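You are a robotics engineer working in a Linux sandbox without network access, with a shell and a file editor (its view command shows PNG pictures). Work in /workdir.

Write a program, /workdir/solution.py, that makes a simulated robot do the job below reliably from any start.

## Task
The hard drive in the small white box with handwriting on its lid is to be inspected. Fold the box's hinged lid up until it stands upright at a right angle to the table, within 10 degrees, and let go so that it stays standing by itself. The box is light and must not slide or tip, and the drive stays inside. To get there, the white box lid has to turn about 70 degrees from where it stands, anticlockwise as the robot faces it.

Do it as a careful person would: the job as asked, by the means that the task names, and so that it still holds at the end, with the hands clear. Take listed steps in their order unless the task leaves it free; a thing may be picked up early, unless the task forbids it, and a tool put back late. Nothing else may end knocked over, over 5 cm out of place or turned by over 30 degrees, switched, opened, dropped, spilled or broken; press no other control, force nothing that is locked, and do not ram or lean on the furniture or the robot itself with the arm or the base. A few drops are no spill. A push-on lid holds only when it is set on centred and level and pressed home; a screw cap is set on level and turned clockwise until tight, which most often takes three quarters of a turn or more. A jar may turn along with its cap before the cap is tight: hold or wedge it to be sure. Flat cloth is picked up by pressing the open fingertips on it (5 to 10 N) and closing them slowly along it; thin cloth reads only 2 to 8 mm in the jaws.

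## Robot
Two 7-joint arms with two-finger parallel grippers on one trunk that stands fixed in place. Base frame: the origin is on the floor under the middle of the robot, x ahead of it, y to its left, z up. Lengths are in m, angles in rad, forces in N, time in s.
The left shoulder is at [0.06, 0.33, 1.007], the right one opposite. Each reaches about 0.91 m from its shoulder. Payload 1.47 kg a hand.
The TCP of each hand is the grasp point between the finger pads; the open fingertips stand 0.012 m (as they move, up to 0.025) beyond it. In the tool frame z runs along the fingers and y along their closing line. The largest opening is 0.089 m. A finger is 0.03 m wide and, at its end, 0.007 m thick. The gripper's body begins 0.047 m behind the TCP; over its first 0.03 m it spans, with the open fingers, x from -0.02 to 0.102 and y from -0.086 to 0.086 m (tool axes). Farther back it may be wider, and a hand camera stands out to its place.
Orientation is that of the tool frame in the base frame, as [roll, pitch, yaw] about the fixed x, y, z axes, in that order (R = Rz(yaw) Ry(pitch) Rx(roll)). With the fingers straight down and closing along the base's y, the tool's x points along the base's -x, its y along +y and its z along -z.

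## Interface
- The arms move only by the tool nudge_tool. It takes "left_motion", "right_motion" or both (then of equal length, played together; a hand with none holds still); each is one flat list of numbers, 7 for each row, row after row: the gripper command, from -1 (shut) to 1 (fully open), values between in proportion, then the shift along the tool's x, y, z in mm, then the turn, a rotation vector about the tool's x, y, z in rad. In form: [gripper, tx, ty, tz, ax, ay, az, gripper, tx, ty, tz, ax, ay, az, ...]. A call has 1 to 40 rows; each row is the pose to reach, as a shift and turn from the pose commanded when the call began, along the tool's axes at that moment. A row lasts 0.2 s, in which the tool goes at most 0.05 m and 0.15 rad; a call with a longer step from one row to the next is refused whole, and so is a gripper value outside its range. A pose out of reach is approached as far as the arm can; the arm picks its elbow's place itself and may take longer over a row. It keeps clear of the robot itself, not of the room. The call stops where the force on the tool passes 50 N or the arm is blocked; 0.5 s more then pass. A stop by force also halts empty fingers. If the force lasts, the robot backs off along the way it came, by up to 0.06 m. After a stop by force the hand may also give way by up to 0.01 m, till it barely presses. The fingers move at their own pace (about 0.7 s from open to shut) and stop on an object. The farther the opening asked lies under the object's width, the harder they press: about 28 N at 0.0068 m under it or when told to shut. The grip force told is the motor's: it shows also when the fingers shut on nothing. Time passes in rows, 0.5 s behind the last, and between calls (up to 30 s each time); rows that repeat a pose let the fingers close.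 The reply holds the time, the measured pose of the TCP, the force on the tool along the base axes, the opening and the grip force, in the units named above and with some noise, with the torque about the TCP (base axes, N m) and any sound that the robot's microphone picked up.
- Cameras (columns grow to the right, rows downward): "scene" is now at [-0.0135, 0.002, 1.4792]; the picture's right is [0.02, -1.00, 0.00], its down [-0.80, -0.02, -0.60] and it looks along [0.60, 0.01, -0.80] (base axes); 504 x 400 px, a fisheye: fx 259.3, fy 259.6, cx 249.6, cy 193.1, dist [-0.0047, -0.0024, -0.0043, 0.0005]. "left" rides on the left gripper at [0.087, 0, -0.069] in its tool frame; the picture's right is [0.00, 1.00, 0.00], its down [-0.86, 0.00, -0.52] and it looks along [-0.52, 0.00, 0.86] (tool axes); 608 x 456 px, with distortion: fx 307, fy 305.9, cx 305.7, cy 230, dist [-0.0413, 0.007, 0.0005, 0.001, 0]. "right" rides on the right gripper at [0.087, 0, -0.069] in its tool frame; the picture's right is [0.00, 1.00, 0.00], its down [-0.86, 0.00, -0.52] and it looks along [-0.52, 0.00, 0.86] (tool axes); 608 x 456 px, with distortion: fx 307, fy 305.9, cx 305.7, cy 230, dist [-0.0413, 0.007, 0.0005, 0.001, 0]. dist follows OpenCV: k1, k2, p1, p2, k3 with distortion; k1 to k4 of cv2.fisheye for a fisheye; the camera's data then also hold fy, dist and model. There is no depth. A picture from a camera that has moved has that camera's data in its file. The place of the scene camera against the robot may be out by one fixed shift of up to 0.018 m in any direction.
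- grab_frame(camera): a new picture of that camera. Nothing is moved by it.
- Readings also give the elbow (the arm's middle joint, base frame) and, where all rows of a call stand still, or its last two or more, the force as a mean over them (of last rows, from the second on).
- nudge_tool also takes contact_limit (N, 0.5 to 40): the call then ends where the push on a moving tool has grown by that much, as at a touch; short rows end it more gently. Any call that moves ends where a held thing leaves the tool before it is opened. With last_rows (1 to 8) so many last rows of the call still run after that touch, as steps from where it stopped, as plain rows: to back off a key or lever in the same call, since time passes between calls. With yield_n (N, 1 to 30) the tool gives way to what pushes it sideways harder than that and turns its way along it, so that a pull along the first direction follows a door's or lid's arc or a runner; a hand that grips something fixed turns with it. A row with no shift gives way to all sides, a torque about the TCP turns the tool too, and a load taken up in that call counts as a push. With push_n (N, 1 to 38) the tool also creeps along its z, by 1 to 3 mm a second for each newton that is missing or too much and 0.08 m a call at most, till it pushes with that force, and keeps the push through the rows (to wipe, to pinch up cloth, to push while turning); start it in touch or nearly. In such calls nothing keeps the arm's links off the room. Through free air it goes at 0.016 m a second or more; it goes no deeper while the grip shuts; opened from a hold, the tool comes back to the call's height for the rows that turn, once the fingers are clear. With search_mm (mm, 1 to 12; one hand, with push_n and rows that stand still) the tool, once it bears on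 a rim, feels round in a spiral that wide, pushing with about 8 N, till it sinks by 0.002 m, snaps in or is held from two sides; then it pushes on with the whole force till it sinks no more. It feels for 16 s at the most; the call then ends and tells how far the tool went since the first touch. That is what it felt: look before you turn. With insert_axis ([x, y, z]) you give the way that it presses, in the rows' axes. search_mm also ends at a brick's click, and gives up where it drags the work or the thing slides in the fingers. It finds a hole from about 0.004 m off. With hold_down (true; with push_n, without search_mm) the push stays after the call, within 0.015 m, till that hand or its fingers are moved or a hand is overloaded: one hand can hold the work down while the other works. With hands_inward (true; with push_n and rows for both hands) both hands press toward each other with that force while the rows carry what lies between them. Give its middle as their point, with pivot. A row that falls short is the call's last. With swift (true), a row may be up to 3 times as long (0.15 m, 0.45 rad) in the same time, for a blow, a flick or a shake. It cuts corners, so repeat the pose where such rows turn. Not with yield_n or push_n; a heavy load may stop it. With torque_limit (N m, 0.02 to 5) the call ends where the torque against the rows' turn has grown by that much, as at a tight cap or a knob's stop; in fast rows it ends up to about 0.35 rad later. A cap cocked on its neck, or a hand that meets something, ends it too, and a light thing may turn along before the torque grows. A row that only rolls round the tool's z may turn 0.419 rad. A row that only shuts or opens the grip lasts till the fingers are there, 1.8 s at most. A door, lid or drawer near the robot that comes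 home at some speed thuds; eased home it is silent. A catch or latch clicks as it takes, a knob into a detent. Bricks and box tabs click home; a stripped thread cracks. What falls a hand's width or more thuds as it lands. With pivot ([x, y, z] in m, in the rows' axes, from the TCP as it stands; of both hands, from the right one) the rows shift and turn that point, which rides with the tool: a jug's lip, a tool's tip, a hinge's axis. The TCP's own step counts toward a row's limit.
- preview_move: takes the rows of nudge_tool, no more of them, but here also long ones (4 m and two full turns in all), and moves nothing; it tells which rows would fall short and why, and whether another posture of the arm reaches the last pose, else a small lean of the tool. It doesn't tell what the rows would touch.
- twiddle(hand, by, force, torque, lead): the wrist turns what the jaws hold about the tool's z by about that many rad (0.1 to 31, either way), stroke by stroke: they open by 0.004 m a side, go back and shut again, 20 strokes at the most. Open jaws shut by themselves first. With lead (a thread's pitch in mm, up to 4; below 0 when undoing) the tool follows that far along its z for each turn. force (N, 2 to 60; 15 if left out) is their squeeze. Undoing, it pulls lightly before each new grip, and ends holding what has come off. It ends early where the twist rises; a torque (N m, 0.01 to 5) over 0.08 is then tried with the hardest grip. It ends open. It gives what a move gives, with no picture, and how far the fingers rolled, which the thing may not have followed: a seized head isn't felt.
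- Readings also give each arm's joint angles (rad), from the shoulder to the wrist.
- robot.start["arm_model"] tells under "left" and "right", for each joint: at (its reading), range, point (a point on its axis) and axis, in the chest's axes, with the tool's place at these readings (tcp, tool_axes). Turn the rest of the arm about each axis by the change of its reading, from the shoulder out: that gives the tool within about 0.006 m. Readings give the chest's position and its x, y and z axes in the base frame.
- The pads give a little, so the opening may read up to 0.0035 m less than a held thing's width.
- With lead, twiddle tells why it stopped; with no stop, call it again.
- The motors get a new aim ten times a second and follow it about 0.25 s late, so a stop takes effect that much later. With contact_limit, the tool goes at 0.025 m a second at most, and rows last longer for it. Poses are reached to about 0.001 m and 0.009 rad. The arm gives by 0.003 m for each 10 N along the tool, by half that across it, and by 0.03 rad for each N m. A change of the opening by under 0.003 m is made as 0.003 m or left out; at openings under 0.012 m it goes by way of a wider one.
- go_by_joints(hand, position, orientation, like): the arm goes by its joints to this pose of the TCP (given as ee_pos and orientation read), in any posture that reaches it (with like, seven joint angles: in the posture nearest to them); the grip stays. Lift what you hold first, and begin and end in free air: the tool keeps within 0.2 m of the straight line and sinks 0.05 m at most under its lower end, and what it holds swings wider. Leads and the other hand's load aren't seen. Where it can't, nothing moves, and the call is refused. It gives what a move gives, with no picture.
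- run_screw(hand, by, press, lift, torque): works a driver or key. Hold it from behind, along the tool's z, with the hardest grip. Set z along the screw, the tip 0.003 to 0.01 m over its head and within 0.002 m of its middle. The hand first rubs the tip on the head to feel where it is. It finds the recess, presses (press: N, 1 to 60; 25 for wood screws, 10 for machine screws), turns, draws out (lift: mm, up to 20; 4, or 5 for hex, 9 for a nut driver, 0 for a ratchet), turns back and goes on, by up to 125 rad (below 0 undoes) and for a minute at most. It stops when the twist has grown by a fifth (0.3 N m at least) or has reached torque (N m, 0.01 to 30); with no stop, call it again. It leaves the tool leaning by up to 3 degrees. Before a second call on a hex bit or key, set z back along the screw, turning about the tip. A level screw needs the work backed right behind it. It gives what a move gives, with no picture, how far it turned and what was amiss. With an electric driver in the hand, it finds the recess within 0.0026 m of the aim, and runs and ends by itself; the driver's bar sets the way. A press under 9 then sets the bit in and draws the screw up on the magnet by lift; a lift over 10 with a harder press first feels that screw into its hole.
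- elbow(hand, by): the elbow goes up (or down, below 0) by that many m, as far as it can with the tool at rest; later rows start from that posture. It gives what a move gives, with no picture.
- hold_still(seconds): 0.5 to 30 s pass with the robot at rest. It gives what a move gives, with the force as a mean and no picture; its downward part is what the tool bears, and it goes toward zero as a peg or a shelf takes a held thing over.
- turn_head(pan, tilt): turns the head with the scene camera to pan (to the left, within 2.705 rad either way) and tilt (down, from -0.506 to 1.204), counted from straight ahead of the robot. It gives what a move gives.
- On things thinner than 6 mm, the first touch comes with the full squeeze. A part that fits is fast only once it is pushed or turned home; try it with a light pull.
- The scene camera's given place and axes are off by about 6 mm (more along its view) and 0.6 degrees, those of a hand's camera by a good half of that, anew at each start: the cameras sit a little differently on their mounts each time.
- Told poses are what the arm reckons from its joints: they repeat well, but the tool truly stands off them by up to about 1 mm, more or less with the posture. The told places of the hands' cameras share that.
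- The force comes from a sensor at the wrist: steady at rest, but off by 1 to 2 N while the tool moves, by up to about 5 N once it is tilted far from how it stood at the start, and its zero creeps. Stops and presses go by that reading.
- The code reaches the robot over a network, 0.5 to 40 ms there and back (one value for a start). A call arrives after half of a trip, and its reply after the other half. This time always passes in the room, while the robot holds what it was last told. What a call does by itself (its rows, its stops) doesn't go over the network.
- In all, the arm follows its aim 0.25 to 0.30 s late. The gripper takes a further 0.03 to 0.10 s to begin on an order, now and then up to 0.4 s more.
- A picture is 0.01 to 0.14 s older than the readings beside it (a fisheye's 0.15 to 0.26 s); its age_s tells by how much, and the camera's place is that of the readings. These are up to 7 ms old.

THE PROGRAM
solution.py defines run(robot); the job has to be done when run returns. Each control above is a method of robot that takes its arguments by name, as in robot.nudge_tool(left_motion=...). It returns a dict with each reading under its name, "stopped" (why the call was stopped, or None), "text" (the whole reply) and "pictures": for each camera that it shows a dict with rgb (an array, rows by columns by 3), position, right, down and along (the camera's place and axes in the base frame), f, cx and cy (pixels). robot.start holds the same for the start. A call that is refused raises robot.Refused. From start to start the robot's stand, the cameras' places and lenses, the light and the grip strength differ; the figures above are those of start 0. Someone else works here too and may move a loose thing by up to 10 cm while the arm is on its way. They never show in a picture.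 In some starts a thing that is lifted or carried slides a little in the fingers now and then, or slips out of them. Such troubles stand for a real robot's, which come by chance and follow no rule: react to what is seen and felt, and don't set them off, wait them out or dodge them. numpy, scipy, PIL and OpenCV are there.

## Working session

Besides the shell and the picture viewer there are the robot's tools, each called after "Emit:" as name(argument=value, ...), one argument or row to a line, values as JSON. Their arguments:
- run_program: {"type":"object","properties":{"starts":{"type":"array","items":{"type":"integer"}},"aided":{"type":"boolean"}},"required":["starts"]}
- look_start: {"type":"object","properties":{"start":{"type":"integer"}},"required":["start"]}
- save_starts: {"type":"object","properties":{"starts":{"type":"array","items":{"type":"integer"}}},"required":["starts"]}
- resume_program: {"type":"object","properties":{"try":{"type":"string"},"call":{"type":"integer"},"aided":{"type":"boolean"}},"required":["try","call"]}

Start 0 reads:
t: 0.0
left_ee_pos: [0.4035, 0.2255, 1.1002]
left_orientation: [-3.141, 0.0, -3.141]
left_wrist_force: [0.0, 0.0, 0.0]
left_moment: [0.0, 0.0, 0.0]
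left_opening: 0.0889
left_grasp_force: 0.1
left_joint angles: [1.038, -0.489, -0.555, 2.04, -0.251, 1.529, -2.594]
left_elbow: [0.0341, 0.4292, 1.2869]
right_ee_pos: [0.3728, -0.1192, 1.1651]
right_orientation: [-3.14, -0.002, -3.14]
right_wrist_force: [0.0, 0.0, 0.0]
right_moment: [0.0, 0.0, 0.0]
right_opening: 0.0889
right_grasp_force: 0.0
right_joint angles: [0.918, -0.297, -0.255, 1.761, -0.075, 1.67, -2.477]
right_elbow: [0.048, -0.368, 1.3019]
chest position: [0.0001, -0.0, 1.007]
chest axes: [[1.0, 0.0, 0.0], [0.0, 1.0, 0.0], [0.0, 0.0, 1.0]]
head pan, tilt: [0.021, 0.923]
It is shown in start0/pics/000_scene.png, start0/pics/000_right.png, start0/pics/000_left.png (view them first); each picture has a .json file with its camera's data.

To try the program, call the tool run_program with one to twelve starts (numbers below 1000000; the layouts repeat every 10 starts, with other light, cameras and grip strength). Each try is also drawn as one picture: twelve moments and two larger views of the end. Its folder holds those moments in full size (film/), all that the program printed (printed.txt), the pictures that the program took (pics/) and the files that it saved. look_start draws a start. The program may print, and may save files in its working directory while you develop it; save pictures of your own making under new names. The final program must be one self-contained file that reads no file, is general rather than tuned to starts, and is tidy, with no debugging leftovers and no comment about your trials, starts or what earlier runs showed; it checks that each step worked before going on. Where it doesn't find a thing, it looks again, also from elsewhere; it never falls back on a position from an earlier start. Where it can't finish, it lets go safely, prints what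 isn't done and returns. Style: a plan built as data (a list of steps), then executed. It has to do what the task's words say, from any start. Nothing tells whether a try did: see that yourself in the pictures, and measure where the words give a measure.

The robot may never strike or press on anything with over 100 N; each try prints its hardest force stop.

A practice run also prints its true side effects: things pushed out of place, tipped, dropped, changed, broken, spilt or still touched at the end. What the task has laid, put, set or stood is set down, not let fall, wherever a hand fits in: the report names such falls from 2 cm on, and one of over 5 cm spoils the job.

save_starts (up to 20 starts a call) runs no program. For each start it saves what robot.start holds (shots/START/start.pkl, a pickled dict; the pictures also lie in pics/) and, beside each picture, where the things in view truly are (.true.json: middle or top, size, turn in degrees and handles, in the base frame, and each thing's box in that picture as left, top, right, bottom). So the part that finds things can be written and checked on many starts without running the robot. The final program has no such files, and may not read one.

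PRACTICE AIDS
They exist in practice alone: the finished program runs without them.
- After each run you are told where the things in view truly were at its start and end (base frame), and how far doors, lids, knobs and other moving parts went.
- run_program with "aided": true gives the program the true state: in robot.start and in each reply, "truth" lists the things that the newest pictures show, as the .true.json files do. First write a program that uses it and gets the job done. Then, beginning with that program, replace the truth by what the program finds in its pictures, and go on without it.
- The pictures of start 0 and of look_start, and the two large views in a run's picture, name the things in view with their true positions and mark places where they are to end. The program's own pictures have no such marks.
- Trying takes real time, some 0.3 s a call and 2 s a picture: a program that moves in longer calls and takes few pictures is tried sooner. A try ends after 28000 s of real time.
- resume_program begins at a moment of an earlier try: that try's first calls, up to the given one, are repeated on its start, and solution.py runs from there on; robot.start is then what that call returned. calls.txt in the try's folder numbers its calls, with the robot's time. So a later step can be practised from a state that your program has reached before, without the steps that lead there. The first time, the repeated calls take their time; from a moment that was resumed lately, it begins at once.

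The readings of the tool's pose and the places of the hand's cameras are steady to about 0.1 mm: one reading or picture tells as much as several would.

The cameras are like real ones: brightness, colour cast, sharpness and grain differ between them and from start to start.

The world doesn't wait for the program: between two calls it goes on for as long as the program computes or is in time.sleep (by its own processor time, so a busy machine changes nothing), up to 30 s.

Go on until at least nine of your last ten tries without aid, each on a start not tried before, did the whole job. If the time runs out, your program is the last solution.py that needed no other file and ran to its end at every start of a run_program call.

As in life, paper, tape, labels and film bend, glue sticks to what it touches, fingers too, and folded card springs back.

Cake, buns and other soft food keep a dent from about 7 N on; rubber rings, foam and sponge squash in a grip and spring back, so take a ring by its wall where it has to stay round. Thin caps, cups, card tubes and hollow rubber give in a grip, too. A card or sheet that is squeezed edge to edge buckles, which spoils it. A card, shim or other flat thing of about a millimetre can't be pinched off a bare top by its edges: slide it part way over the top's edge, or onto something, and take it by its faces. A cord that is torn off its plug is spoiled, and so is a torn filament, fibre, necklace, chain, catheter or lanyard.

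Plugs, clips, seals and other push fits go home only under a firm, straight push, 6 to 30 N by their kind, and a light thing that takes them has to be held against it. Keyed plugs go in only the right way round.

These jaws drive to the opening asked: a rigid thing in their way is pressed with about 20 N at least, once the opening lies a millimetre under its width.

```bash
cd /workdir; ls -laR . | head -50; cat start0/pics/*.json; nproc; python3 -V; pip list 2>/dev/null
```

```text
.:
total 16
drwxr-xr-x  4 agent agent 4096 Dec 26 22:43 .
drwxr-xr-x 22 root  root  4096 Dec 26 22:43 ..
drwxr-xr-x  2 agent agent 4096 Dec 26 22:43 pics
drwxr-xr-x  3 agent agent 4096 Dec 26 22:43 start0

./pics:
total 8
drwxr-xr-x 2 agent agent 4096 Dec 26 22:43 .
drwxr-xr-x 4 agent agent 4096 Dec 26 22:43 ..

./start0:
total 12
drwxr-xr-x 3 agent agent 4096 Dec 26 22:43 .
drwxr-xr-x 4 agent agent 4096 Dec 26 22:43 ..
drwxr-xr-x 2 agent agent 4096 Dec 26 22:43 pics

./start0/pics:
total 1084
drwxr-xr-x 2 agent agent   4096 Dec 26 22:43 .
drwxr-xr-x 3 agent agent   4096 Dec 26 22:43 ..
-rw-r--r-- 1 agent agent    273 Jan  1  1970 000_left.json
-rw-r--r-- 1 agent agent 372719 Jan  1  1970 000_left.png
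-rw-r--r-- 1 agent agent    270 Jan  1  1970 000_right.json
-rw-r--r-- 1 agent agent 430972 Jan  1  1970 000_right.png
-rw-r--r-- 1 agent agent    275 Jan  1  1970 000_scene.json
-rw-r--r-- 1 agent agent 281876 Jan  1  1970 000_scene.png
{"position": [0.3166, 0.2257, 1.1695], "right": [0.0007, 1.0, -0.0001], "down": [0.8565, -0.0006, 0.5161], "along": [0.5161, -0.0005, -0.8565], "f": 307.0, "cx": 305.7, "cy": 230.0, "fy": 305.9, "dist": [-0.0413, 0.007, 0.0005, 0.001, 0], "model": "radial", "age_s": 0.099}{"position": [0.2857, -0.1187, 1.2339], "right": [-0.001, 1.0, -0.0026], "down": [0.8571, 0.0021, 0.515], "along": [0.515, -0.0017, -0.8571], "f": 307.0, "cx": 305.7, "cy": 230.0, "fy": 305.9, "dist": [-0.0413, 0.007, 0.0005, 0.001, 0], "model": "radial", "age_s": 0.08}{"position": [-0.0135, 0.002, 1.4792], "right": [0.0216, -0.9998, 0.0], "down": [-0.7977, -0.0172, -0.6028], "along": [0.6026, 0.013, -0.7979], "f": 259.3, "cx": 249.6, "cy": 193.1, "fy": 259.6, "dist": [-0.0047, -0.0024, -0.0043, 0.0005], "model": "fisheye", "age_s": 0.154}2
Python 3.13.15
```

View /workdir/start0/pics/000_scene.png

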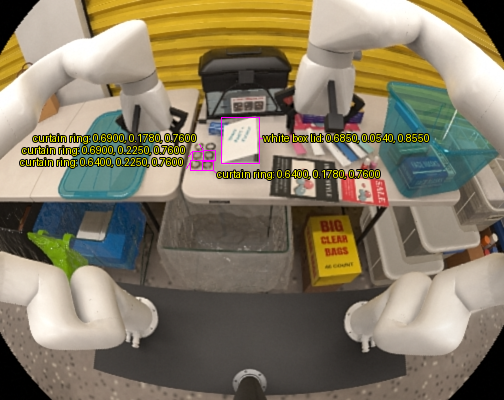

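View /workdir/start0/pics/000_right.png

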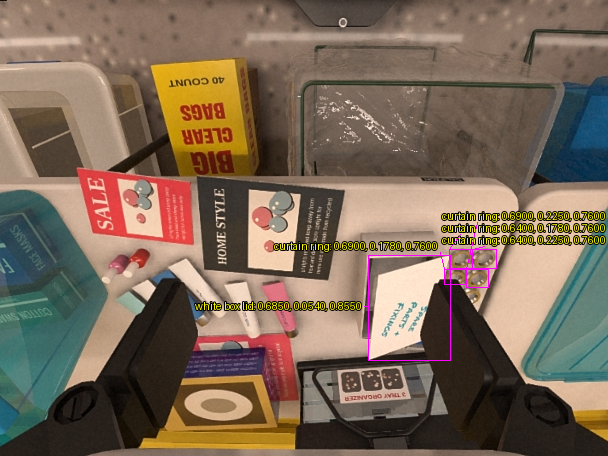

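View /workdir/start0/pics/000_left.png

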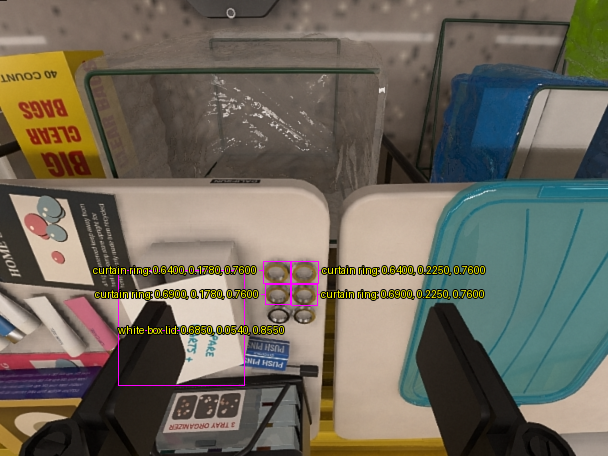

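Emit:
save_starts(
  starts=[0,1,2,3,4,5,6,7,8,9,10,11,12,13,14,15,16,17,18,19],
)

```text
shots/0: start.pkl, pics/000_scene.true.json, pics/000_right.true.json, pics/000_left.true.json
shots/1: start.pkl, pics/000_scene.true.json, pics/000_right.true.json, pics/000_left.true.json
shots/2: start.pkl, pics/000_scene.true.json, pics/000_right.true.json, pics/000_left.true.json
shots/3: start.pkl, pics/000_scene.true.json, pics/000_right.true.json, pics/000_left.true.json
shots/4: start.pkl, pics/000_scene.true.json, pics/000_right.true.json, pics/000_left.true.json
shots/5: start.pkl, pics/000_scene.true.json, pics/000_right.true.json, pics/000_left.true.json
shots/6: start.pkl, pics/000_scene.true.json, pics/000_right.true.json, pics/000_left.true.json
shots/7: start.pkl, pics/000_scene.true.json, pics/000_right.true.json, pics/000_left.true.json
shots/8: start.pkl, pics/000_scene.true.json, pics/000_right.true.json, pics/000_left.true.json
shots/9: start.pkl, pics/000_scene.true.json, pics/000_right.true.json, pics/000_left.true.json
shots/10: start.pkl, pics/000_scene.true.json, pics/000_right.true.json, pics/000_left.true.json
shots/11: start.pkl, pics/000_scene.true.json, pics/000_right.true.json, pics/000_left.true.json
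shots/12: start.pkl, pics/000_scene.true.json, pics/000_right.true.json, pics/000_left.true.json
shots/13: start.pkl, pics/000_scene.true.json, pics/000_right.true.json, pics/000_left.true.json
shots/14: start.pkl, pics/000_scene.true.json, pics/000_right.true.json, pics/000_left.true.json
shots/15: start.pkl, pics/000_scene.true.json, pics/000_right.true.json, pics/000_left.true.json
shots/16: start.pkl, pics/000_scene.true.json, pics/000_right.true.json, pics/000_left.true.json
shots/17: start.pkl, pics/000_scene.true.json, pics/000_right.true.json, pics/000_left.true.json
shots/18: start.pkl, pics/000_scene.true.json, pics/000_right.true.json, pics/000_left.true.json
shots/19: start.pkl, pics/000_scene.true.json, pics/000_right.true.json, pics/000_left.true.json
```

Emit:
look_start(
  start=1,
)

```text
t: 0.0
left_ee_pos: [0.3666, 0.1368, 1.1157]
left_orientation: [-3.142, 0.0, -3.142]
left_wrist_force: [0.0, 0.0, 0.0]
left_moment: [0.0, 0.0, 0.0]
left_opening: 0.0888
left_grasp_force: 0.0
left_joint angles: [0.935, -0.396, -0.286, 1.984, -0.11, 1.539, -2.47]
left_elbow: [0.0319, 0.3921, 1.2969]
right_ee_pos: [0.4397, -0.2233, 1.1472]
right_orientation: [3.142, 0.0, 3.141]
right_wrist_force: [0.0, 0.0, 0.0]
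right_moment: [0.0, 0.0, 0.0]
right_opening: 0.0888
right_grasp_force: 0.0
right_joint angles: [1.719, -0.632, -0.955, 1.749, -0.513, 1.765, -2.382]
right_elbow: [0.1241, -0.47, 1.261]
chest position: [-0.0, 0.0001, 1.007]
chest axes: [[1.0, -0.0002, 0.0], [0.0002, 1.0, 0.0], [0.0, 0.0, 1.0]]
head pan, tilt: [-0.183, 0.525]
pictures: runs/002_start1/pics/000_scene.png, runs/002_start1/pics/000_right.png, runs/002_start1/pics/000_left.png
```

```bash
cd /workdir; cat shots/0/pics/000_scene.true.json; echo; python3 -c "
import pickle,json
s=pickle.load(open('shots/0/start.pkl','rb'))
for k,v in s.items():
    if k=='pictures':
        for c,p in v.items(): print(c,{a:(b if a!='rgb' else b.shape) for a,b in p.items()})
    else: print(k,repr(v))
for i in range(20):
    t=json.load(open(f'shots/{i}/pics/000_scene.true.json'))
    print(i,t)
" | cut -c1-3000 | head -60
```

```text
{"time_s": 0.0, "things": [{"name": "white box lid", "centre": [0.685, 0.054, 0.855], "handles": [[0.687, -0.009, 0.878]], "moves": "turns", "axis": [-1.0, -0.03, 0.0], "pivot": [0.683, 0.117, 0.831], "now": 20.0, "shut_open": [0.0, 170.0], "box": [221, 117, 259, 163]}, {"name": "curtain ring", "centre": [0.64, 0.225, 0.76], "size": [0.046, 0.04, 0.01], "yaw": -90.0, "tilt": 0, "foot_top_z": [0.755, 0.765], "box": [190, 160, 202, 170]}, {"name": "curtain ring", "centre": [0.64, 0.178, 0.76], "size": [0.046, 0.04, 0.01], "yaw": -90.0, "tilt": 0, "foot_top_z": [0.755, 0.765], "box": [202, 161, 213, 170]}, {"name": "curtain ring", "centre": [0.69, 0.225, 0.76], "size": [0.046, 0.04, 0.01], "yaw": -90.0, "tilt": 0, "foot_top_z": [0.755, 0.765], "box": [192, 151, 203, 160]}, {"name": "curtain ring", "centre": [0.69, 0.178, 0.76], "size": [0.046, 0.04, 0.01], "yaw": -90.0, "tilt": 0, "foot_top_z": [0.755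, 0.765], "box": [203, 150, 215, 160]}]}
stopped None
text 't: 0.0\nleft_ee_pos: [0.4035, 0.2255, 1.1002]\nleft_orientation: [-3.141, 0.0, -3.141]\nleft_wrist_force: [0.0, 0.0, 0.0]\nleft_moment: [0.0, 0.0, 0.0]\nleft_opening: 0.0889\nleft_grasp_force: 0.1\nleft_joint angles: [1.038, -0.489, -0.555, 2.04, -0.251, 1.529, -2.594]\nleft_elbow: [0.0341, 0.4292, 1.2869]\nright_ee_pos: [0.3728, -0.1192, 1.1651]\nright_orientation: [-3.14, -0.002, -3.14]\nright_wrist_force: [0.0, 0.0, 0.0]\nright_moment: [0.0, 0.0, 0.0]\nright_opening: 0.0889\nright_grasp_force: 0.0\nright_joint angles: [0.918, -0.297, -0.255, 1.761, -0.075, 1.67, -2.477]\nright_elbow: [0.048, -0.368, 1.3019]\nchest position: [0.0001, -0.0, 1.007]\nchest axes: [[1.0, 0.0, 0.0], [0.0, 1.0, 0.0], [0.0, 0.0, 1.0]]\nhead pan, tilt: [0.021, 0.923]'
t 0.0
left_ee_pos [0.4035, 0.2255, 1.1002]
left_orientation [-3.141, 0.0, -3.141]
left_wrist_force [0.0, 0.0, 0.0]
left_moment [0.0, 0.0, 0.0]
left_opening 0.0889
left_grasp_force 0.1
left_joint angles [1.038, -0.489, -0.555, 2.04, -0.251, 1.529, -2.594]
left_elbow [0.0341, 0.4292, 1.2869]
right_ee_pos [0.3728, -0.1192, 1.1651]
right_orientation [-3.14, -0.002, -3.14]
right_wrist_force [0.0, 0.0, 0.0]
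right_moment [0.0, 0.0, 0.0]
right_opening 0.0889
right_grasp_force 0.0
right_joint angles [0.918, -0.297, -0.255, 1.761, -0.075, 1.67, -2.477]
right_elbow [0.048, -0.368, 1.3019]
chest position [0.0001, -0.0, 1.007]
chest axes [[1.0, 0.0, 0.0], [0.0, 1.0, 0.0], [0.0, 0.0, 1.0]]
head pan, tilt [0.021, 0.923]
scene {'position': array([-0.0135,  0.002 ,  1.4792]), 'right': array([ 0.0216, -0.9998,  0.    ]), 'down': array([-0.7977, -0.0172, -0.6028]), 'along': array([ 0.6026,  0.013 , -0.7979]), 'f': 259.3, 'cx': 249.6, 'cy': 193.1, 'fy': 259.6, 'dist': array([-0.0047, -0.0024, -0.0043,  0.0005]), 'model': 'fisheye', 'age_s': 0.154, 'rgb': (400, 504, 3)}
right {'position': array([ 0.2857, -0.1187,  1.2339]), 'right': array([-0.001 ,  1.    , -0.0026]), 'down': array([0.8571, 0.0021, 0.515 ]), 'along': array([ 0.515 , -0.0017, -0.8571]), 'f': 307.0, 'cx': 305.7, 'cy': 230.0, 'fy': 305.9, 'dist': array([-0.0413,  0.007 ,  0.0005,  0.001 ,  0.    ]), 'model': 'radial', 'age_s': 0.08, 'rgb': (456, 608, 3)}
left {'position': array([0.3166, 0.2257, 1.1695]), 'right': array([ 7.e-04,  1.e+00, -1.e-04]), 'down': array([ 8.565e-01, -6.000e-04,  5.161e-01]), 'along': array([ 5.161e-01, -5.000e-04, -8.565e-01]), 'f': 307.0, 'cx': 305.7, 'cy': 230.0, 'fy': 305.9, 'dist': array([-0.0413,  0.007 ,  0.0005,  0.001 ,  0.    ]), 'model': 'radial', 'age_s': 0.099, 'rgb': (456, 608, 3)}
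arm_model {'left': {'at': [1.03795, -0.48887, -0.55484, 2.03959, -0.25063, 1.52908, -2.59426], 'range': [[-3.05433, 3.05433], [-2.02458, 2.05949], [-3.05433, 3.05433], [-0.05236, 3.15905], [-3.05433, 3.05433], [-1.65806, 3.10669], [-3.05433, 3.05433]], 'point': [[0.06, 0.33, 0.0], [0.06, 0.33, 0.0], [-0.0099, 0.4485, 0.2587], [0.0339, 0.4287, 0.2796], [0.3387, 0.2651, 0.34], [0.3387, 0.2651, 0.34], [0.4035, 0.2255, 0.243]], 'axis': [[0.0, 0.0, -1.0], [0.8613, 0.5081, 0.0], [0.2386, -0.4046, -0.8828], [0.4958, 0.8324, -0.2474], [-0.8527, 0.5206, 0.0426], [0.5211, 0.8535, 0.0004], [0.0006, -0.0008, 1.0]], 'slides': [False, False, False, False, False, False, False], 'tcp': [0.4034, 0.2257, 0.0932], 'tool_axes': [[-1.0, 0.0008, 0.0006], [0.0008, 1.0, 0.0008], [-0.0006, 0.0008, -1.0]]}, 'right': {'at': [0.91752, -0.29758, -0.25412, 1.76191, -0.07418, 1.67028, -2.47575], 'range': [[-3.05433, 3.05433], [-2.02458, 2.05949], [-3.05433, 3.05433], [-0.05236, 3.15905], [-3.05433, 3.05433], [-1.65806, 3.10669], [-3.05433, 3.05433]], 'point': [[0.06, -0.33, 0.0], [0.06, -0.33, 0.0], [0.0078, -0.3982, 0.2801], [0.0478, -0.3676, 0.295], [0.3133, -0.1659, 0.4052], [0.3133, -0.1659, 0.4052], [0.3728, -0.119, 0.308]], 'axis': [[0.0, 0.0, 1.0], [-0.7941, 0.6077, 0.0], [-0.1781, -0.2328, 0.9561], [-0.6226, 0.7791, 0.0737], [0.782, 0.6157, 0.097], [-0.6186, 0.7857, -0.0002], [-0.0018, -0.0016, -1.0]], 'slides': [False, False, False, False, False, False, False], 'tcp': [0.3726, -0.1193, 0.1582], 'tool_axes': [[-1.0, -0.0012, 0.0018], [-0.0012, 1.0, -0.0016], [-0.0018, -0.0016, -1.0]]}}
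0 {'time_s': 0.0, 'things': [{'name': 'white box lid', 'centre': [0.685, 0.054, 0.855], 'handles': [[0.687, -0.009, 0.878]], 'moves': 'turns', 'axis': [-1.0, -0.03, 0.0], 'pivot': [0.683, 0.117, 0.831], 'now': 20.0, 'shut_open': [0.0, 170.0], 'box': [221, 117, 259, 163]}, {'name': 'curtain ring', 'centre': [0.64, 0.225, 0.76], 'size': [0.046, 0.04, 0.01], 'yaw': -90.0, 'tilt': 0, 'foot_top_z': [0.755, 0.765], 'box': [190, 160, 202, 170]}, {'name': 'curtain ring', 'centre': [0.64, 0.178, 0.76], 'size': [0.046, 0.04, 0.01], 'yaw': -90.0, 'tilt': 0, 'foot_top_z': [0.755, 0.765], 'box': [202, 161, 213, 170]}, {'name': 'curtain ring', 'centre': [0.69, 0.225, 0.76], 'size': [0.046, 0.04, 0.01], 'yaw': -90.0, 'tilt': 0, 'foot_top_z': [0.755, 0.765], 'box': [192, 151, 203, 160]}, {'name': 'curtain ring', 'centre': [0.69, 0.178, 0.76], 'size': [0.046, 0.04, 0.01], 'yaw': -90.0, 'tilt': 0, 'foot_top_z': [0.755, 0.765], 'box': [203, 150, 215, 160]}]}
1 {'time_s': 0.0, 'things': [{'name': 'white box lid', 'centre': [0.735, -0.046, 0.855], 'handles': [[0.737, -0.109, 0.878]], 'moves': 'turns', 'axis': [-1.0, -0.03, 0.0], 'pivot': [0.733, 0.017, 0.831], 'now': 20.0, 'shut_open': [0.0, 170.0], 'box': [207, 229, 246, 279]}, {'name': 'catalog', 'centre': [0.635, -0.29, 0.757], 'size': [0.25, 0.2, 0.004], 'yaw': -96.0, 'tilt': 0, 'foot_top_z': [0.755, 0.759], 'box': [257, 259, 332, 304]}]}
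2 {'time_s': 0.0, 'things': [{'name': 'white box lid', 'centre': [0.735, 0.004, 0.855], 'handles': [[0.737, -0.059, 0.878]], 'moves': 'turns', 'axis': [-1.0, -0.03, 0.0], 'pivot': [0.733, 0.067, 0.831], 'now': 20.0, 'shut_open': [0.0, 170.0], 'box': [146, 174, 186, 228]}]}
3 {'time_s': 0.0, 'things': [{'name': 'white box lid', 'centre': [0.685, 0.054, 0.855], 'handles': [[0.687, -0.009, 0.878]], 'moves': 'turns', 'axis': [-1.0, -0.03, 0.0], 'pivot': [0.683, 0.117, 0.831], 'now': 20.0, 'shut_open': [0.0, 170.0], 'box': [155, 213, 192, 269]}]}
4 {'time_s': 0.0, 'things': [{'name': 'white box lid', 'centre': [0.735, -0.046, 0.855], 'handles': [[0.737, -0.109, 0.878]], 'moves': 'turns', 'axis': [-1.0, -0.03, 0.0], 'pivot': [0.733, 0.017, 0.831], 'now': 20.0, 'shut_open': [0.0, 170.0], 'box': [184, 56, 230, 106]}]}
5 {'time_s': 0.0, 'things': [{'name': 'white box lid', 'centre': [0.735, 0.004, 0.855], 'handles': [[0.737, -0.059, 0.878]], 'moves': 'turns', 'axis': [-1.0, -0.03, 0.0], 'pivot': [0.733, 0.067, 0.831], 'now': 20.0, 'shut_open': [0.0, 170.0], 'box': [260, 170, 297, 211]}]}
6 {'time_s': 0.0, 'things': [{'name': 'white box lid', 'centre': [0.685, 0.054, 0.855], 'handles': [[0.687, -0.009, 0.878]], 'moves': 'turns', 'axis': [-1.0, -0.03, 0.0], 'pivot': [0.683, 0.117, 0.831], 'now': 20.0, 'shut_open': [0.0, 170.0], 'box': [288, 249, 331, 291]}, {'name': 'catalog', 'centre': [0.585, -0.19, 0.757], 'size': [0.25, 0.2, 0.004], 'yaw': -96.0, 'tilt': 0, 'foot_top_z': [0.755, 0.759], 'box': [324, 281, 409, 360]}, {'name': 'curtain ring', 'centre': [0.64, 0.178, 0.76], 'size': [0.046, 0.04, 0.01], 'yaw': -90.0, 'tilt': 0, 'foot_top_z': [0.755, 0.765]}, {'name': 'curtain ring', 'centre': [0.64, 0.225, 0.76], 'size': [0.046, 0.04, 0.01], 'yaw': -90.0, 'tilt': 0, 'foot_top_z': [0.755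, 0.765], 'box': [255, 280, 267, 289]}]}
7 {'time_s': 0.0, 'things': [{'name': 'white box lid', 'centre': [0.735, -0.046, 0.855], 'handles': [[0.737, -0.109, 0.878]], 'moves': 'turns', 'axis': [-1.0, -0.03, 0.0], 'pivot': [0.733, 0.017, 0.831], 'now': 20.0, 'shut_open': [0.0, 170.0], 'box': [144, 139, 186, 191]}]}
8 {'time_s': 0.0, 'things': [{'name': 'white box lid', 'centre': [0.735, 0.004, 0.855], 'handles': [[0.737, -0.059, 0.878]], 'moves': 'turns', 'axis': [-1.0, -0.03, 0.0], 'pivot': [0.733, 0.067, 0.831], 'now': 20.0, 'shut_open': [0.0, 170.0], 'box': [273, 120, 311, 164]}]}
9 {'time_s': 0.0, 'things': [{'name': 'white box lid', 'centre': [0.685, 0.054, 0.855], 'handles': [[0.687, -0.009, 0.878]], 'moves': 'turns', 'axis': [-1.0, -0.03, 0.0], 'pivot': [0.683, 0.117, 0.831], 'now': 20.0, 'shut_open': [0.0, 170.0], 'box': [257, 272, 297, 317]}]}
10 {'time_s': 0.0, 'things': [{'name': 'white box lid', 'centre': [0.685, 0.054, 0.855], 'handles': [[0.687, -0.009, 0.878]], 'moves': 'turns', 'axis': [-1.0, -0.03, 0.0], 'pivot': [0.683, 0.117, 0.831], 'now': 20.0, 'shut_open': [0.0, 170.0], 'box': [321, 203, 369, 246]}, {'name': 'catalog', 'centre': [0.585, -0.19, 0.757], 'size': [0.25, 0.2, 0.004], 'yaw': -96.0, 'tilt': 0, 'foot_top_z': [0.755, 0.759], 'box': [349, 243, 430, 331]}]}
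11 {'time_s': 0.0, 'things': [{'name': 'white box lid', 'centre': [0.735, -0.046, 0.855], 'handles': [[0.737, -0.109, 0.878]], 'moves': 'turns', 'axis': [-1.0, -0.03, 0.0], 'pivot': [0.733, 0.017, 0.831], 'now': 20.0, 'shut_open': [0.0, 170.0], 'box': [217, 237, 257, 286]}]}
12 {'time_s': 0.0, 'things': [{'name': 'white box lid', 'centre': [0.735, 0.004, 0.855], 'handles': [[0.737, -0.059, 0.878]], 'moves': 'turns', 'axis': [-1.0, -0.03, 0.0], 'pivot': [0.733, 0.067, 0.831], 'now': 20.0, 'shut_open': [0.0, 170.0], 'box': [199, 146, 237, 194]}]}
13 {'time_s': 0.0, 'things': [{'name': 'white box lid', 'centre': [0.685, 0.054, 0.855], 'handles': [[0.687, -0.009, 0.878]], 'moves': 'turns', 'axis': [-1.0, -0.03, 0.0], 'pivot': [0.683, 0.117, 0.831], 'now': 20.0, 'shut_open': [0.0, 170.0], 'box': [184, 63, 223, 114]}]}
14 {'time_s': 0.0, 'things': [{'name': 'white box lid', 'centre': [0.735, -0.046, 0.855], 'handles': [[0.737, -0.109, 0.878]], 'moves': 'turns', 'axis': [-1.0, -0.03, 0.0], 'pivot': [0.733, 0.017, 0.831], 'now': 20.0, 'shut_open': [0.0, 170.0], 'box': [250, 254, 289, 301]}]}
15 {'time_s': 0.0, 'things': [{'name': 'white box lid', 'centre': [0.735, 0.004, 0.855], 'handles': [[0.737, -0.059, 0.878]], 'moves': 'turns', 'axis': [-1.0, -0.03, 0.0], 'pivot': [0.733, 0.067, 0.831], 'now': 20.0, 'shut_open': [0.0, 170.0], 'box': [247, 114, 285, 159]}]}
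16 {'time_s': 0.0, 'things': [{'name': 'white box lid', 'centre': [0.685, 0.054, 0.855], 'handles': [[0.687, -0.009, 0.878]], 'moves': 'turns', 'axis': [-1.0, -0.03, 0.0], 'pivot': [0.683, 0.117, 0.831], 'now': 20.0, 'shut_open': [0.0, 170.0], 'box': [212, 150, 248, 198]}, {'name': 'catalog', 'centre': [0.585, -0.19, 0.757], 'size': [0.25, 0.2, 0.004], 'yaw': -96.0, 'tilt': 0, 'foot_top_z': [0.755, 0.759], 'box': [261, 188, 333, 233]}]}
17 {'time_s': 0.0, 'things': [{'name': 'white box lid', 'centre': [0.735, -0.046, 0.855], 'handles': [[0.737, -0.109, 0.878]], 'moves': 'turns', 'axis': [-1.0, -0.03, 0.0], 'pivot': [0.733, 0.017, 0.831], 'now': 20.0, 'shut_open': [0.0, 170.0], 'box': [309, 108, 350, 149]}]}
18 {'time_s': 0.0, 'things': [{'name': 'white box lid', 'centre': [0.735, 0.004, 0.855], 'handles': [[0.737, -0.059, 0.878]], 'moves': 'turns', 'axis': [-1.0, -0.03, 0.0], 'pivot': [0.733, 0.067, 0.831], 'now': 20.0, 'shut_open': [0.0, 170.0], 'box': [295, 289, 337, 331]}]}
19 {'time_s': 0.0, 'things': [{'name': 'white box lid', 'centre': [0.685, 0.054, 0.855], 'handles': [[0.687, -0.009, 0.878]], 'moves': 'turns', 'axis': [-1.0, -0.03, 0.0], 'pivot': [0.683, 0.117, 0.831], 'now': 20.0, 'shut_open': [0.0, 170.0], 'box': [310, 164, 357, 203]}, {'name': 'curtain ring', 'centre': [0.64, 0.225, 0.76], 'size': [0.046, 0.04, 0.01], 'yaw': -90.0, 'tilt': 0, 'foot_top_z': [0.755, 0.765], 'box': [277, 188, 290, 197]}, {'name': 'curtain ring', 'centre': [0.64, 0.178, 0.76], 'size': [0.046, 0.04, 0.01], 'yaw': -90.0, 'tilt': 0, 'foot_top_z': [0.755, 0.765], 'box': [289, 192, 301, 201]}, {'name': 'curtain ring', 'centre': [0.69, 0.225, 0.76], 'size': [0.046, 0.04, 0.01], 'yaw': -90.0, 'tilt': 0, 'foot_top_z': [0.755, 0.765], 'box': [282, 180, 294, 189]}, {'name': 'curtain ring',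 'centre': [0.69, 0.178, 0.76], 'size': [0.046, 0.04, 0.01], 'yaw': -90.0, 'tilt': 0, 'foot_top_z': [0.755, 0.765], 'box': [294, 184, 305, 193]}]}
```

```bash
cd /workdir; mkdir -p dev; python3 -c "
import pickle,cv2,numpy as np
for cam,sc in (('scene',0.78),('right',0.65),('left',0.65)):
    ims=[]
    for i in range(20):
        s=pickle.load(open(f'shots/{i}/start.pkl','rb'))
        im=cv2.resize(s['pictures'][cam]['rgb'][:,:,::-1],None,fx=sc,fy=sc,interpolation=cv2.INTER_AREA).copy()
        cv2.putText(im,str(i),(5,20),0,0.7,(0,255,0),2)
        ims.append(im)
        if cam=='scene': print(i,s['left_ee_pos'],s['right_ee_pos'],s['head pan, tilt'],s['pictures']['scene']['position'],s['pictures']['scene']['f'],s['pictures']['right']['f'],s['chest position'])
    cv2.imwrite(f'dev/all_{cam}.png',np.vstack([np.hstack(ims[r*5:r*5+5]) for r in range(4)]))
"
```

```text
0 [0.4035, 0.2255, 1.1002] [0.3728, -0.1192, 1.1651] [0.021, 0.923] [-0.0135  0.002   1.4792] 259.3 307.0 [0.0001, -0.0, 1.007]
1 [0.3666, 0.1368, 1.1157] [0.4397, -0.2233, 1.1472] [-0.183, 0.525] [ 0.0072 -0.0202  1.5195] 259.3 307.0 [-0.0, 0.0001, 1.007]
2 [0.3616, 0.1504, 1.139] [0.3709, -0.1256, 1.1554] [-0.415, 0.747] [-0.01   -0.0405  1.496 ] 259.3 307.0 [-0.0001, -0.0001, 1.0071]
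3 [0.4086, 0.2177, 1.1472] [0.372, -0.122, 1.1521] [-0.29, 0.621] [ 6.000e-04 -3.060e-02  1.509e+00] 259.3 307.0 [-0.0001, 0.0002, 1.007]
4 [0.3648, 0.1424, 1.1223] [0.3395, -0.1953, 1.1315] [-0.255, 1.11] [-0.0314 -0.0184  1.4642] 259.3 307.0 [-0.0001, -0.0, 1.0068]
5 [0.3736, 0.1151, 1.2046] [0.3632, -0.1464, 1.2006] [0.143, 0.737] [-0.0019  0.0144  1.497 ] 259.3 307.0 [0.0001, 0.0001, 1.0069]
6 [0.3565, 0.1619, 1.0951] [0.3688, -0.1312, 1.098] [0.332, 0.497] [0.0039 0.0364 1.5226] 259.3 307.0 [-0.0001, -0.0002, 1.0071]
7 [0.3783, 0.1003, 1.1334] [0.3447, -0.185, 1.106] [-0.436, 0.859] [-0.0174 -0.0394  1.4852] 259.3 307.0 [0.0, 0.0, 1.007]
8 [0.3711, 0.1251, 1.1188] [0.3667, -0.1374, 1.1894] [0.18, 0.927] [-0.0151  0.0158  1.479 ] 259.3 307.0 [0.0002, -0.0001, 1.0072]
9 [0.362, 0.1495, 1.1577] [0.3607, -0.1535, 1.1752] [0.204, 0.396] [0.0104 0.0232 1.5342] 259.3 307.0 [0.0001, -0.0001, 1.007]
10 [0.3433, 0.1888, 1.1449] [0.3678, -0.1319, 1.1212] [0.518, 0.698] [-0.0123  0.0511  1.5009] 259.3 307.0 [-0.0, 0.0001, 1.0071]
11 [0.3693, 0.1302, 1.1919] [0.3421, -0.1904, 1.1489] [-0.122, 0.494] [ 0.0093 -0.0137  1.5231] 259.3 307.0 [0.0, -0.0, 1.0069]
12 [0.3488, 0.1779, 1.1394] [0.3703, -0.1277, 1.1078] [-0.136, 0.799] [-0.0056 -0.0132  1.4908] 259.3 307.0 [-0.0003, -0.0, 1.0067]
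13 [0.3586, 0.1565, 1.1414] [0.3773, -0.1044, 1.2041] [-0.12, 1.131] [-0.0314 -0.0085  1.4627] 259.3 307.0 [0.0001, -0.0, 1.0069]
14 [0.3736, 0.1173, 1.1381] [0.336, -0.2006, 1.114] [0.005, 0.428] [1.2000e-02 6.0000e-04 1.5306e+00] 259.3 307.0 [-0.0002, 0.0001, 1.0069]
15 [0.3599, 0.1544, 1.173] [0.3523, -0.1709, 1.1126] [0.073, 0.915] [-0.0129  0.0066  1.4801] 259.3 307.0 [0.0002, 0.0, 1.0069]
16 [0.3399, 0.1949, 1.1268] [0.3691, -0.1321, 1.1309] [-0.023, 0.836] [-0.0071 -0.0022  1.4873] 259.3 307.0 [0.0, -0.0, 1.0068]
17 [0.3595, 0.1552, 1.191] [0.3482, -0.1805, 1.1946] [0.297, 0.976] [-0.0212  0.0247  1.4747] 259.3 307.0 [-0.0002, -0.0001, 1.0071]
18 [0.3614, 0.1507, 1.1339] [0.3716, -0.1225, 1.1087] [0.314, 0.325] [0.0082 0.0358 1.5423] 259.3 307.0 [-0.0001, 0.0, 1.0071]
19 [0.4082, 0.2184, 1.0984] [0.3765, -0.1058, 1.1771] [0.452, 0.829] [-0.0163  0.0417  1.488 ] 259.3 307.0 [0.0, 0.0, 1.0071]
```

View /workdir/dev/all_scene.png

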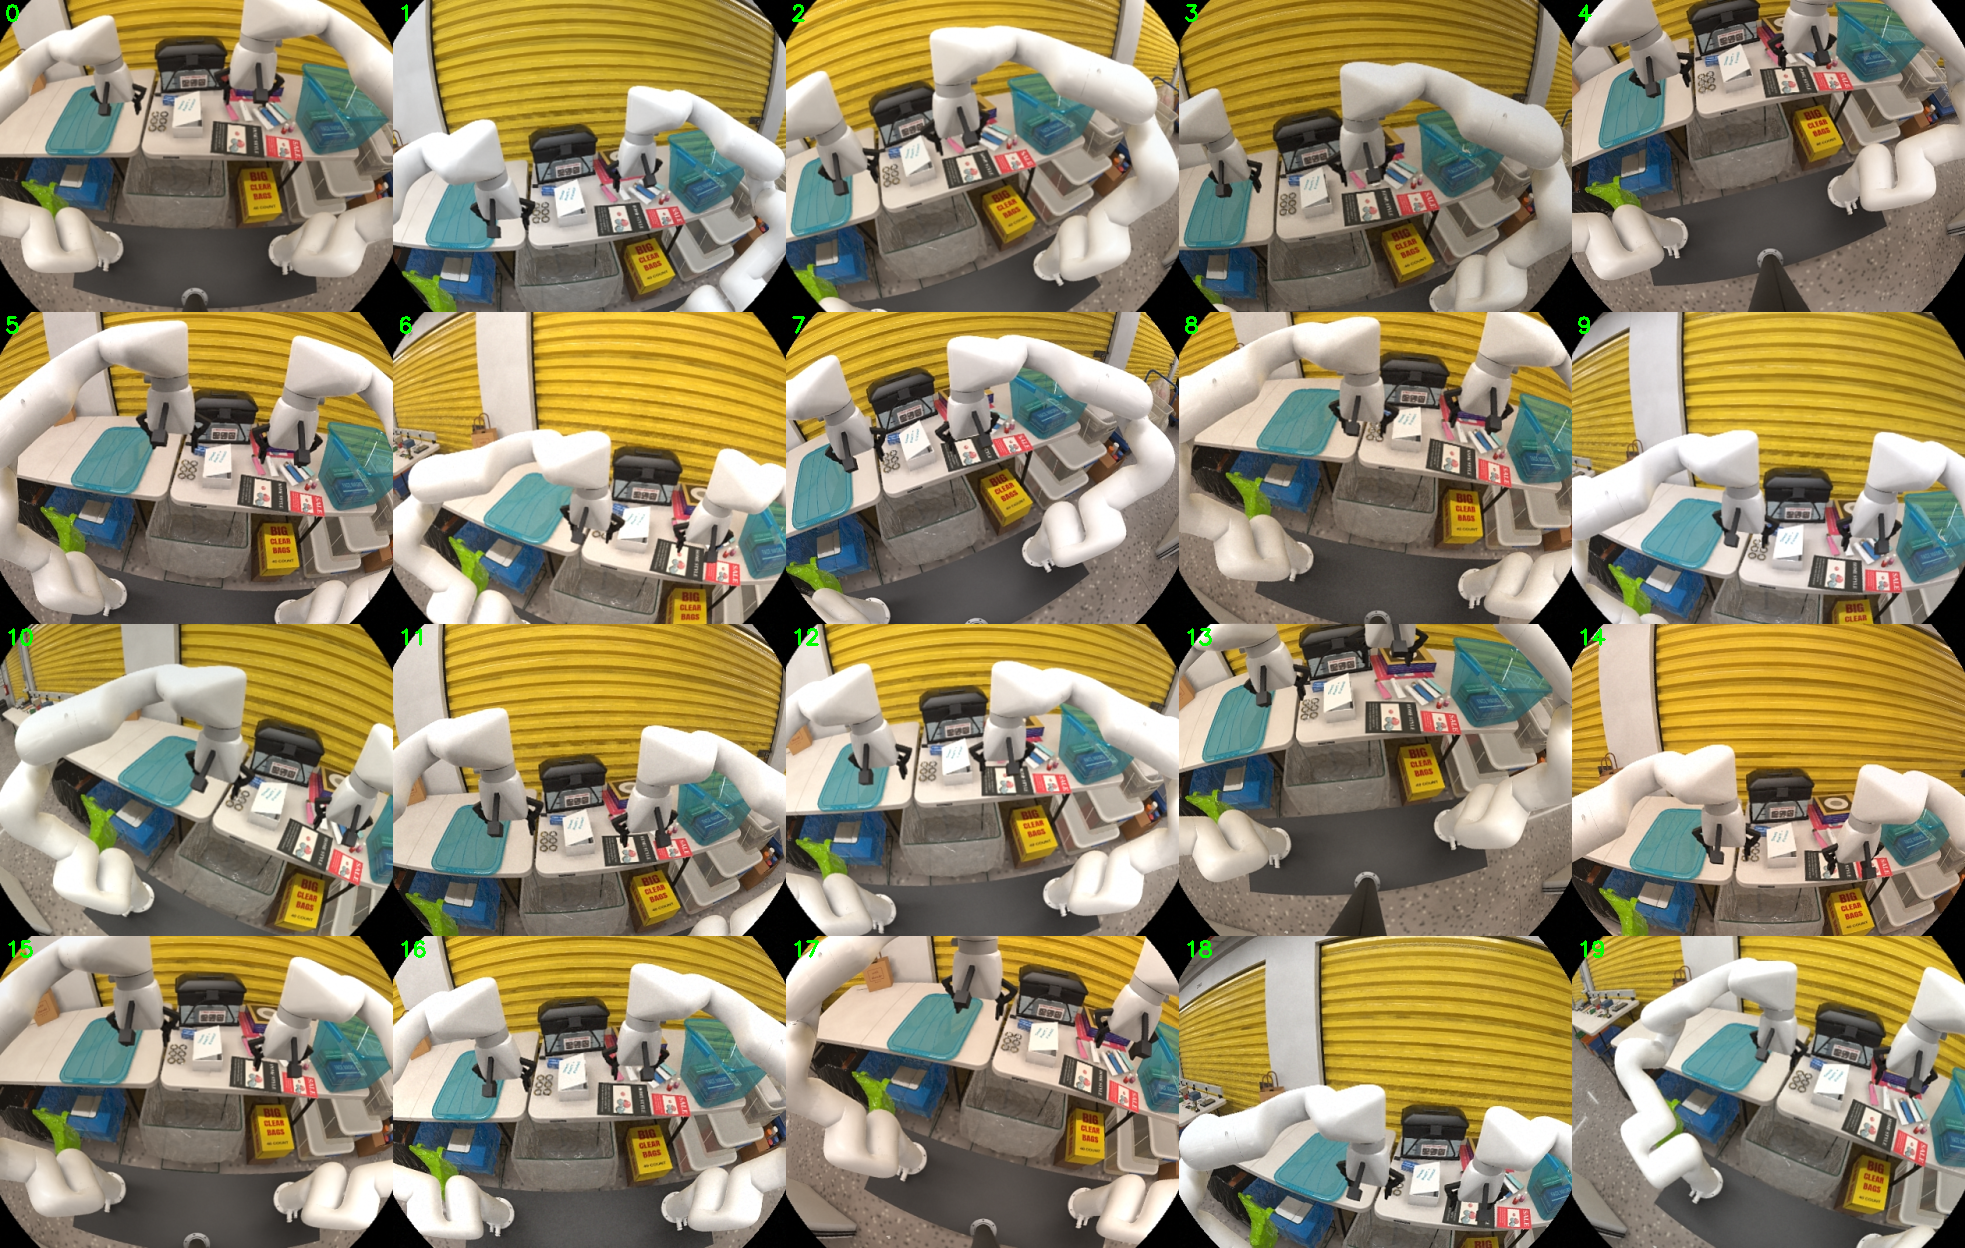

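View /workdir/dev/all_right.png

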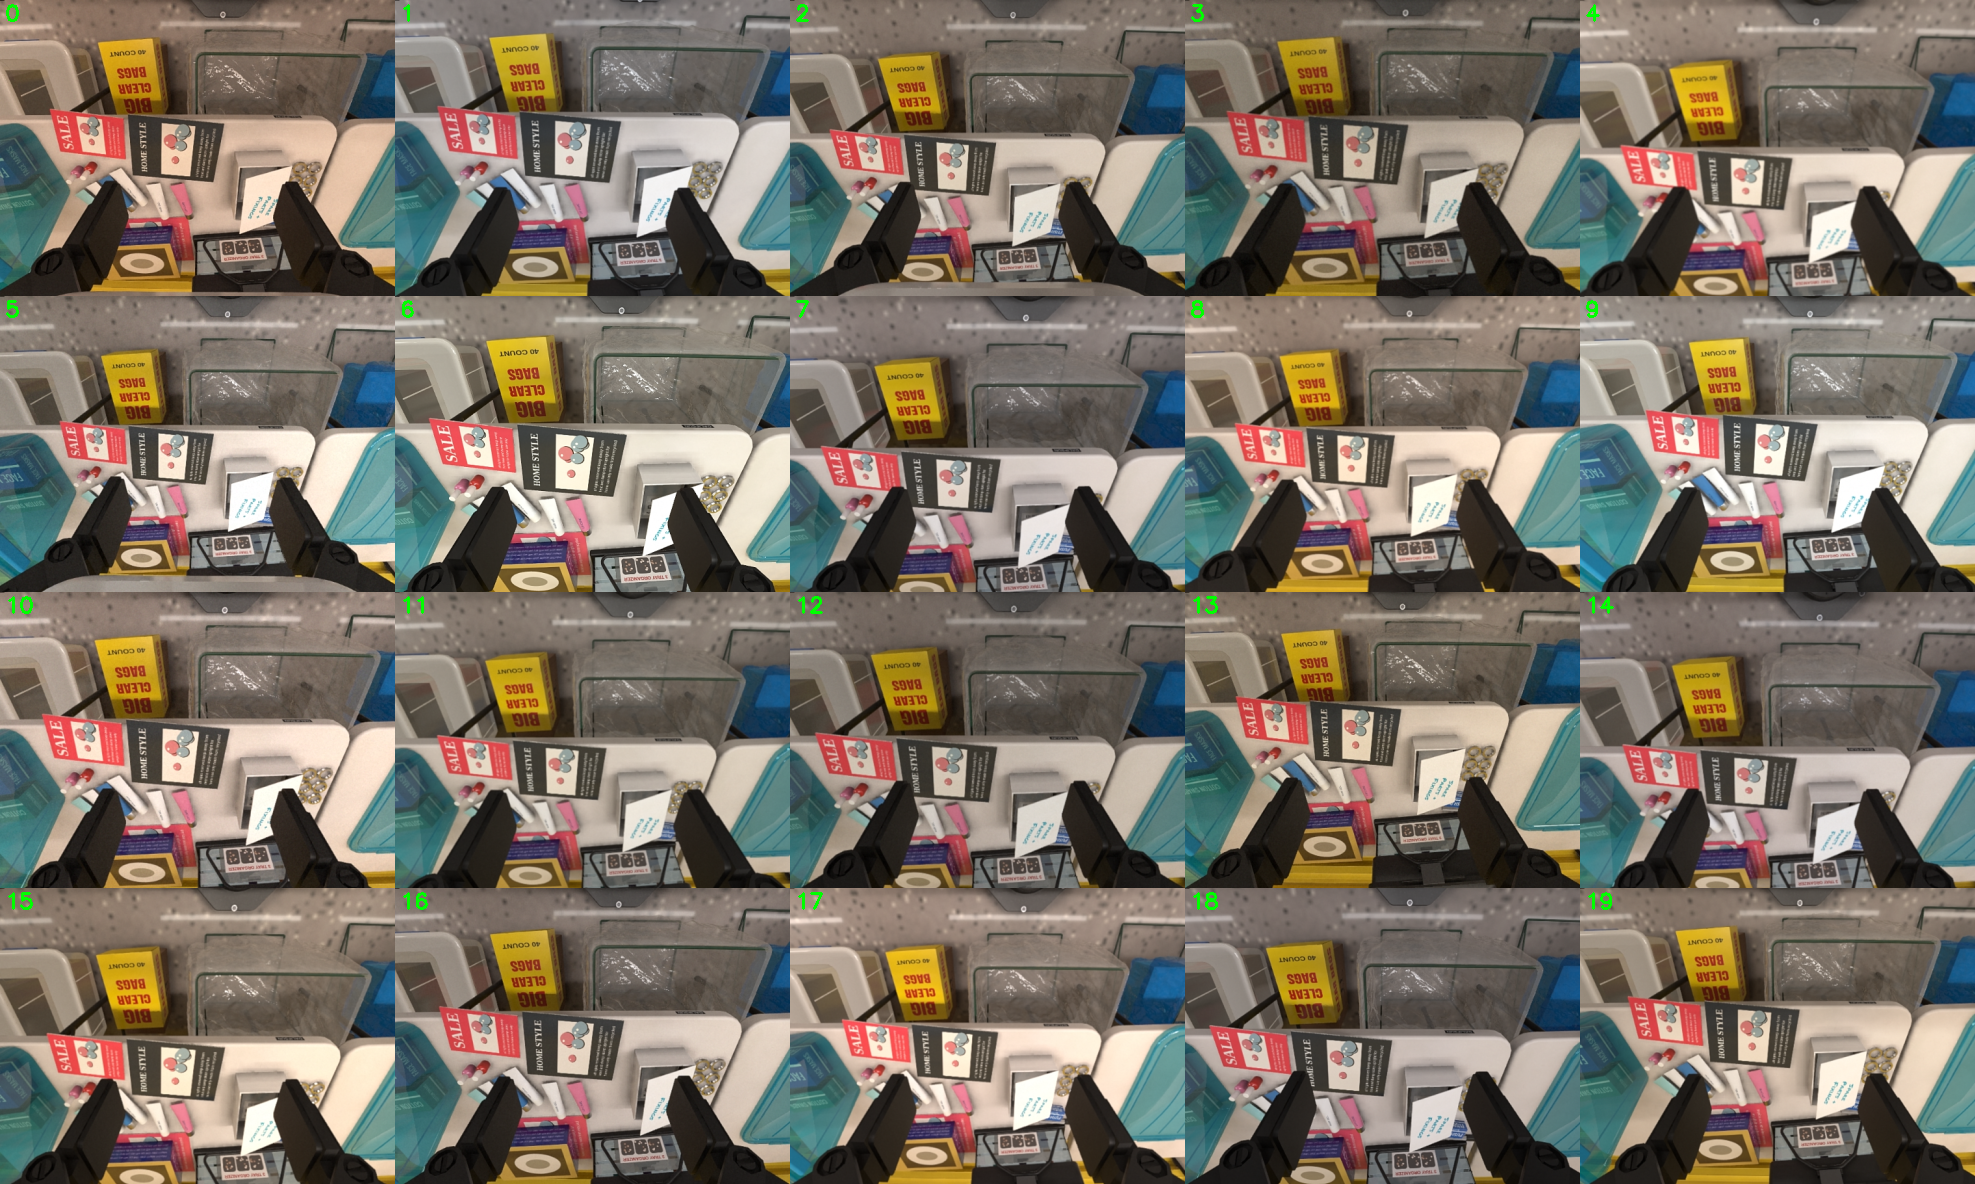

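```bash
cd /workdir; cat > dev/lib.py <<'EOF'
import numpy as np, cv2, pickle
from scipy.spatial.transform import Rotation as Rot
def unit(v):
    v=np.asarray(v,float); return v/np.linalg.norm(v)
def frame(z,x):
    z=unit(z); x=unit(np.asarray(x,float)-z*np.dot(x,z)); return np.column_stack([x,np.cross(z,x),z])
class Arm:
    def __init__(s,robot,hand):
        s.robot=robot; s.hand=hand; s.read(robot.start); s.grip=1.0
    def read(s,r):
        s.last=r
        s.p=np.array(r[s.hand+'_ee_pos']); s.R=Rot.from_euler('xyz',r[s.hand+'_orientation']).as_matrix()
    def rows(s,poses,step=0.03,turn=0.1):
        out=[]; p0,R0=s.p,s.R
        for p,R,g in poses:
            rv=Rot.from_matrix(R0.T@R).as_rotvec()
            n=max(1,int(np.ceil(max(np.linalg.norm(p-p0)/step,np.linalg.norm(rv)/turn))))
            for i in range(1,n+1):
                pi=p0+(p-p0)*i/n; Ri=R0@Rot.from_rotvec(rv*i/n).as_matrix()
                out.append([g,*(1000*s.R.T@(pi-s.p)),*Rot.from_matrix(s.R.T@Ri).as_rotvec()])
            p0,R0=p,R
        return out
    def go(s,poses,step=0.03,turn=0.1,**kw):
        rows=s.rows(poses,step,turn)
        r=s.robot.nudge_tool(**{s.hand+'_motion':[float(v) for row in rows for v in row]},**kw)
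        s.read(r); 
        print('go',len(rows),'t',r['t'],'stopped',r['stopped'],'p',s.p,'err',np.round(s.p-poses[-1][0],4),'rot',np.round(Rot.from_matrix(s.R.T@poses[-1][1]).as_rotvec(),3),'F',r[s.hand+'_wrist_force'],'open',r[s.hand+'_opening'],list(r.get('pictures',{})))
        return r
CAMP=np.array([0.087,0,-0.069]); CAMA=unit([-0.516,0,0.857]); CAMD=unit([-0.857,0,-0.516])
def look_pose(eye,target,up):
    a=unit(np.asarray(target)-eye); d=unit(np.asarray(up,float)-a*np.dot(up,a))
    W=np.column_stack([np.cross(d,a),d,a]); T=np.column_stack([np.cross(CAMD,CAMA),CAMD,CAMA])
    R=W@T.T
    return np.asarray(eye)-R@CAMP,R
EOF
cat dev/lib.py > solution.py; cat >> solution.py <<'EOF'
def run(robot):
    lid=[t for t in robot.start['truth'] if t['name']=='white box lid'][0] if isinstance(robot.start['truth'],list) else robot.start['truth']
    print(robot.start['truth'])
    c=np.array(lid['centre']); log=[]
    A=Arm(robot,'right'); L=Arm(robot,'left')
    L.go([(np.array([0.35,0.35,1.15]),L.R,1.0)])
    for off,up in (([-0.16,0,0.25],[1,0,0]),([0.0,0,0.28],[1,0,0]),([-0.27,0,0.10],[0,0,1]),([-0.2,-0.15,0.12],[0,0,1]),([-0.03,-0.27,0.1],[0,0,1])):
        p,R=look_pose(c+off,c+[0,0,-0.03],up)
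        p2,R2=look_pose(c+off,c+[0,0,-0.03],up)
        print(p,R)
        print(robot.preview_move(right_motion=[float(v) for r in A.rows([(p,R,1.0)]) for v in r])['text'])
        r=A.go([(p,R,1.0)])
        print(r['text'])
        g=robot.grab_frame(camera='right')
        print(g.keys(), g['text'])
        log.append(g)
    pickle.dump(log,open('log.pkl','wb'))
EOF
```

```text
(no output)
```

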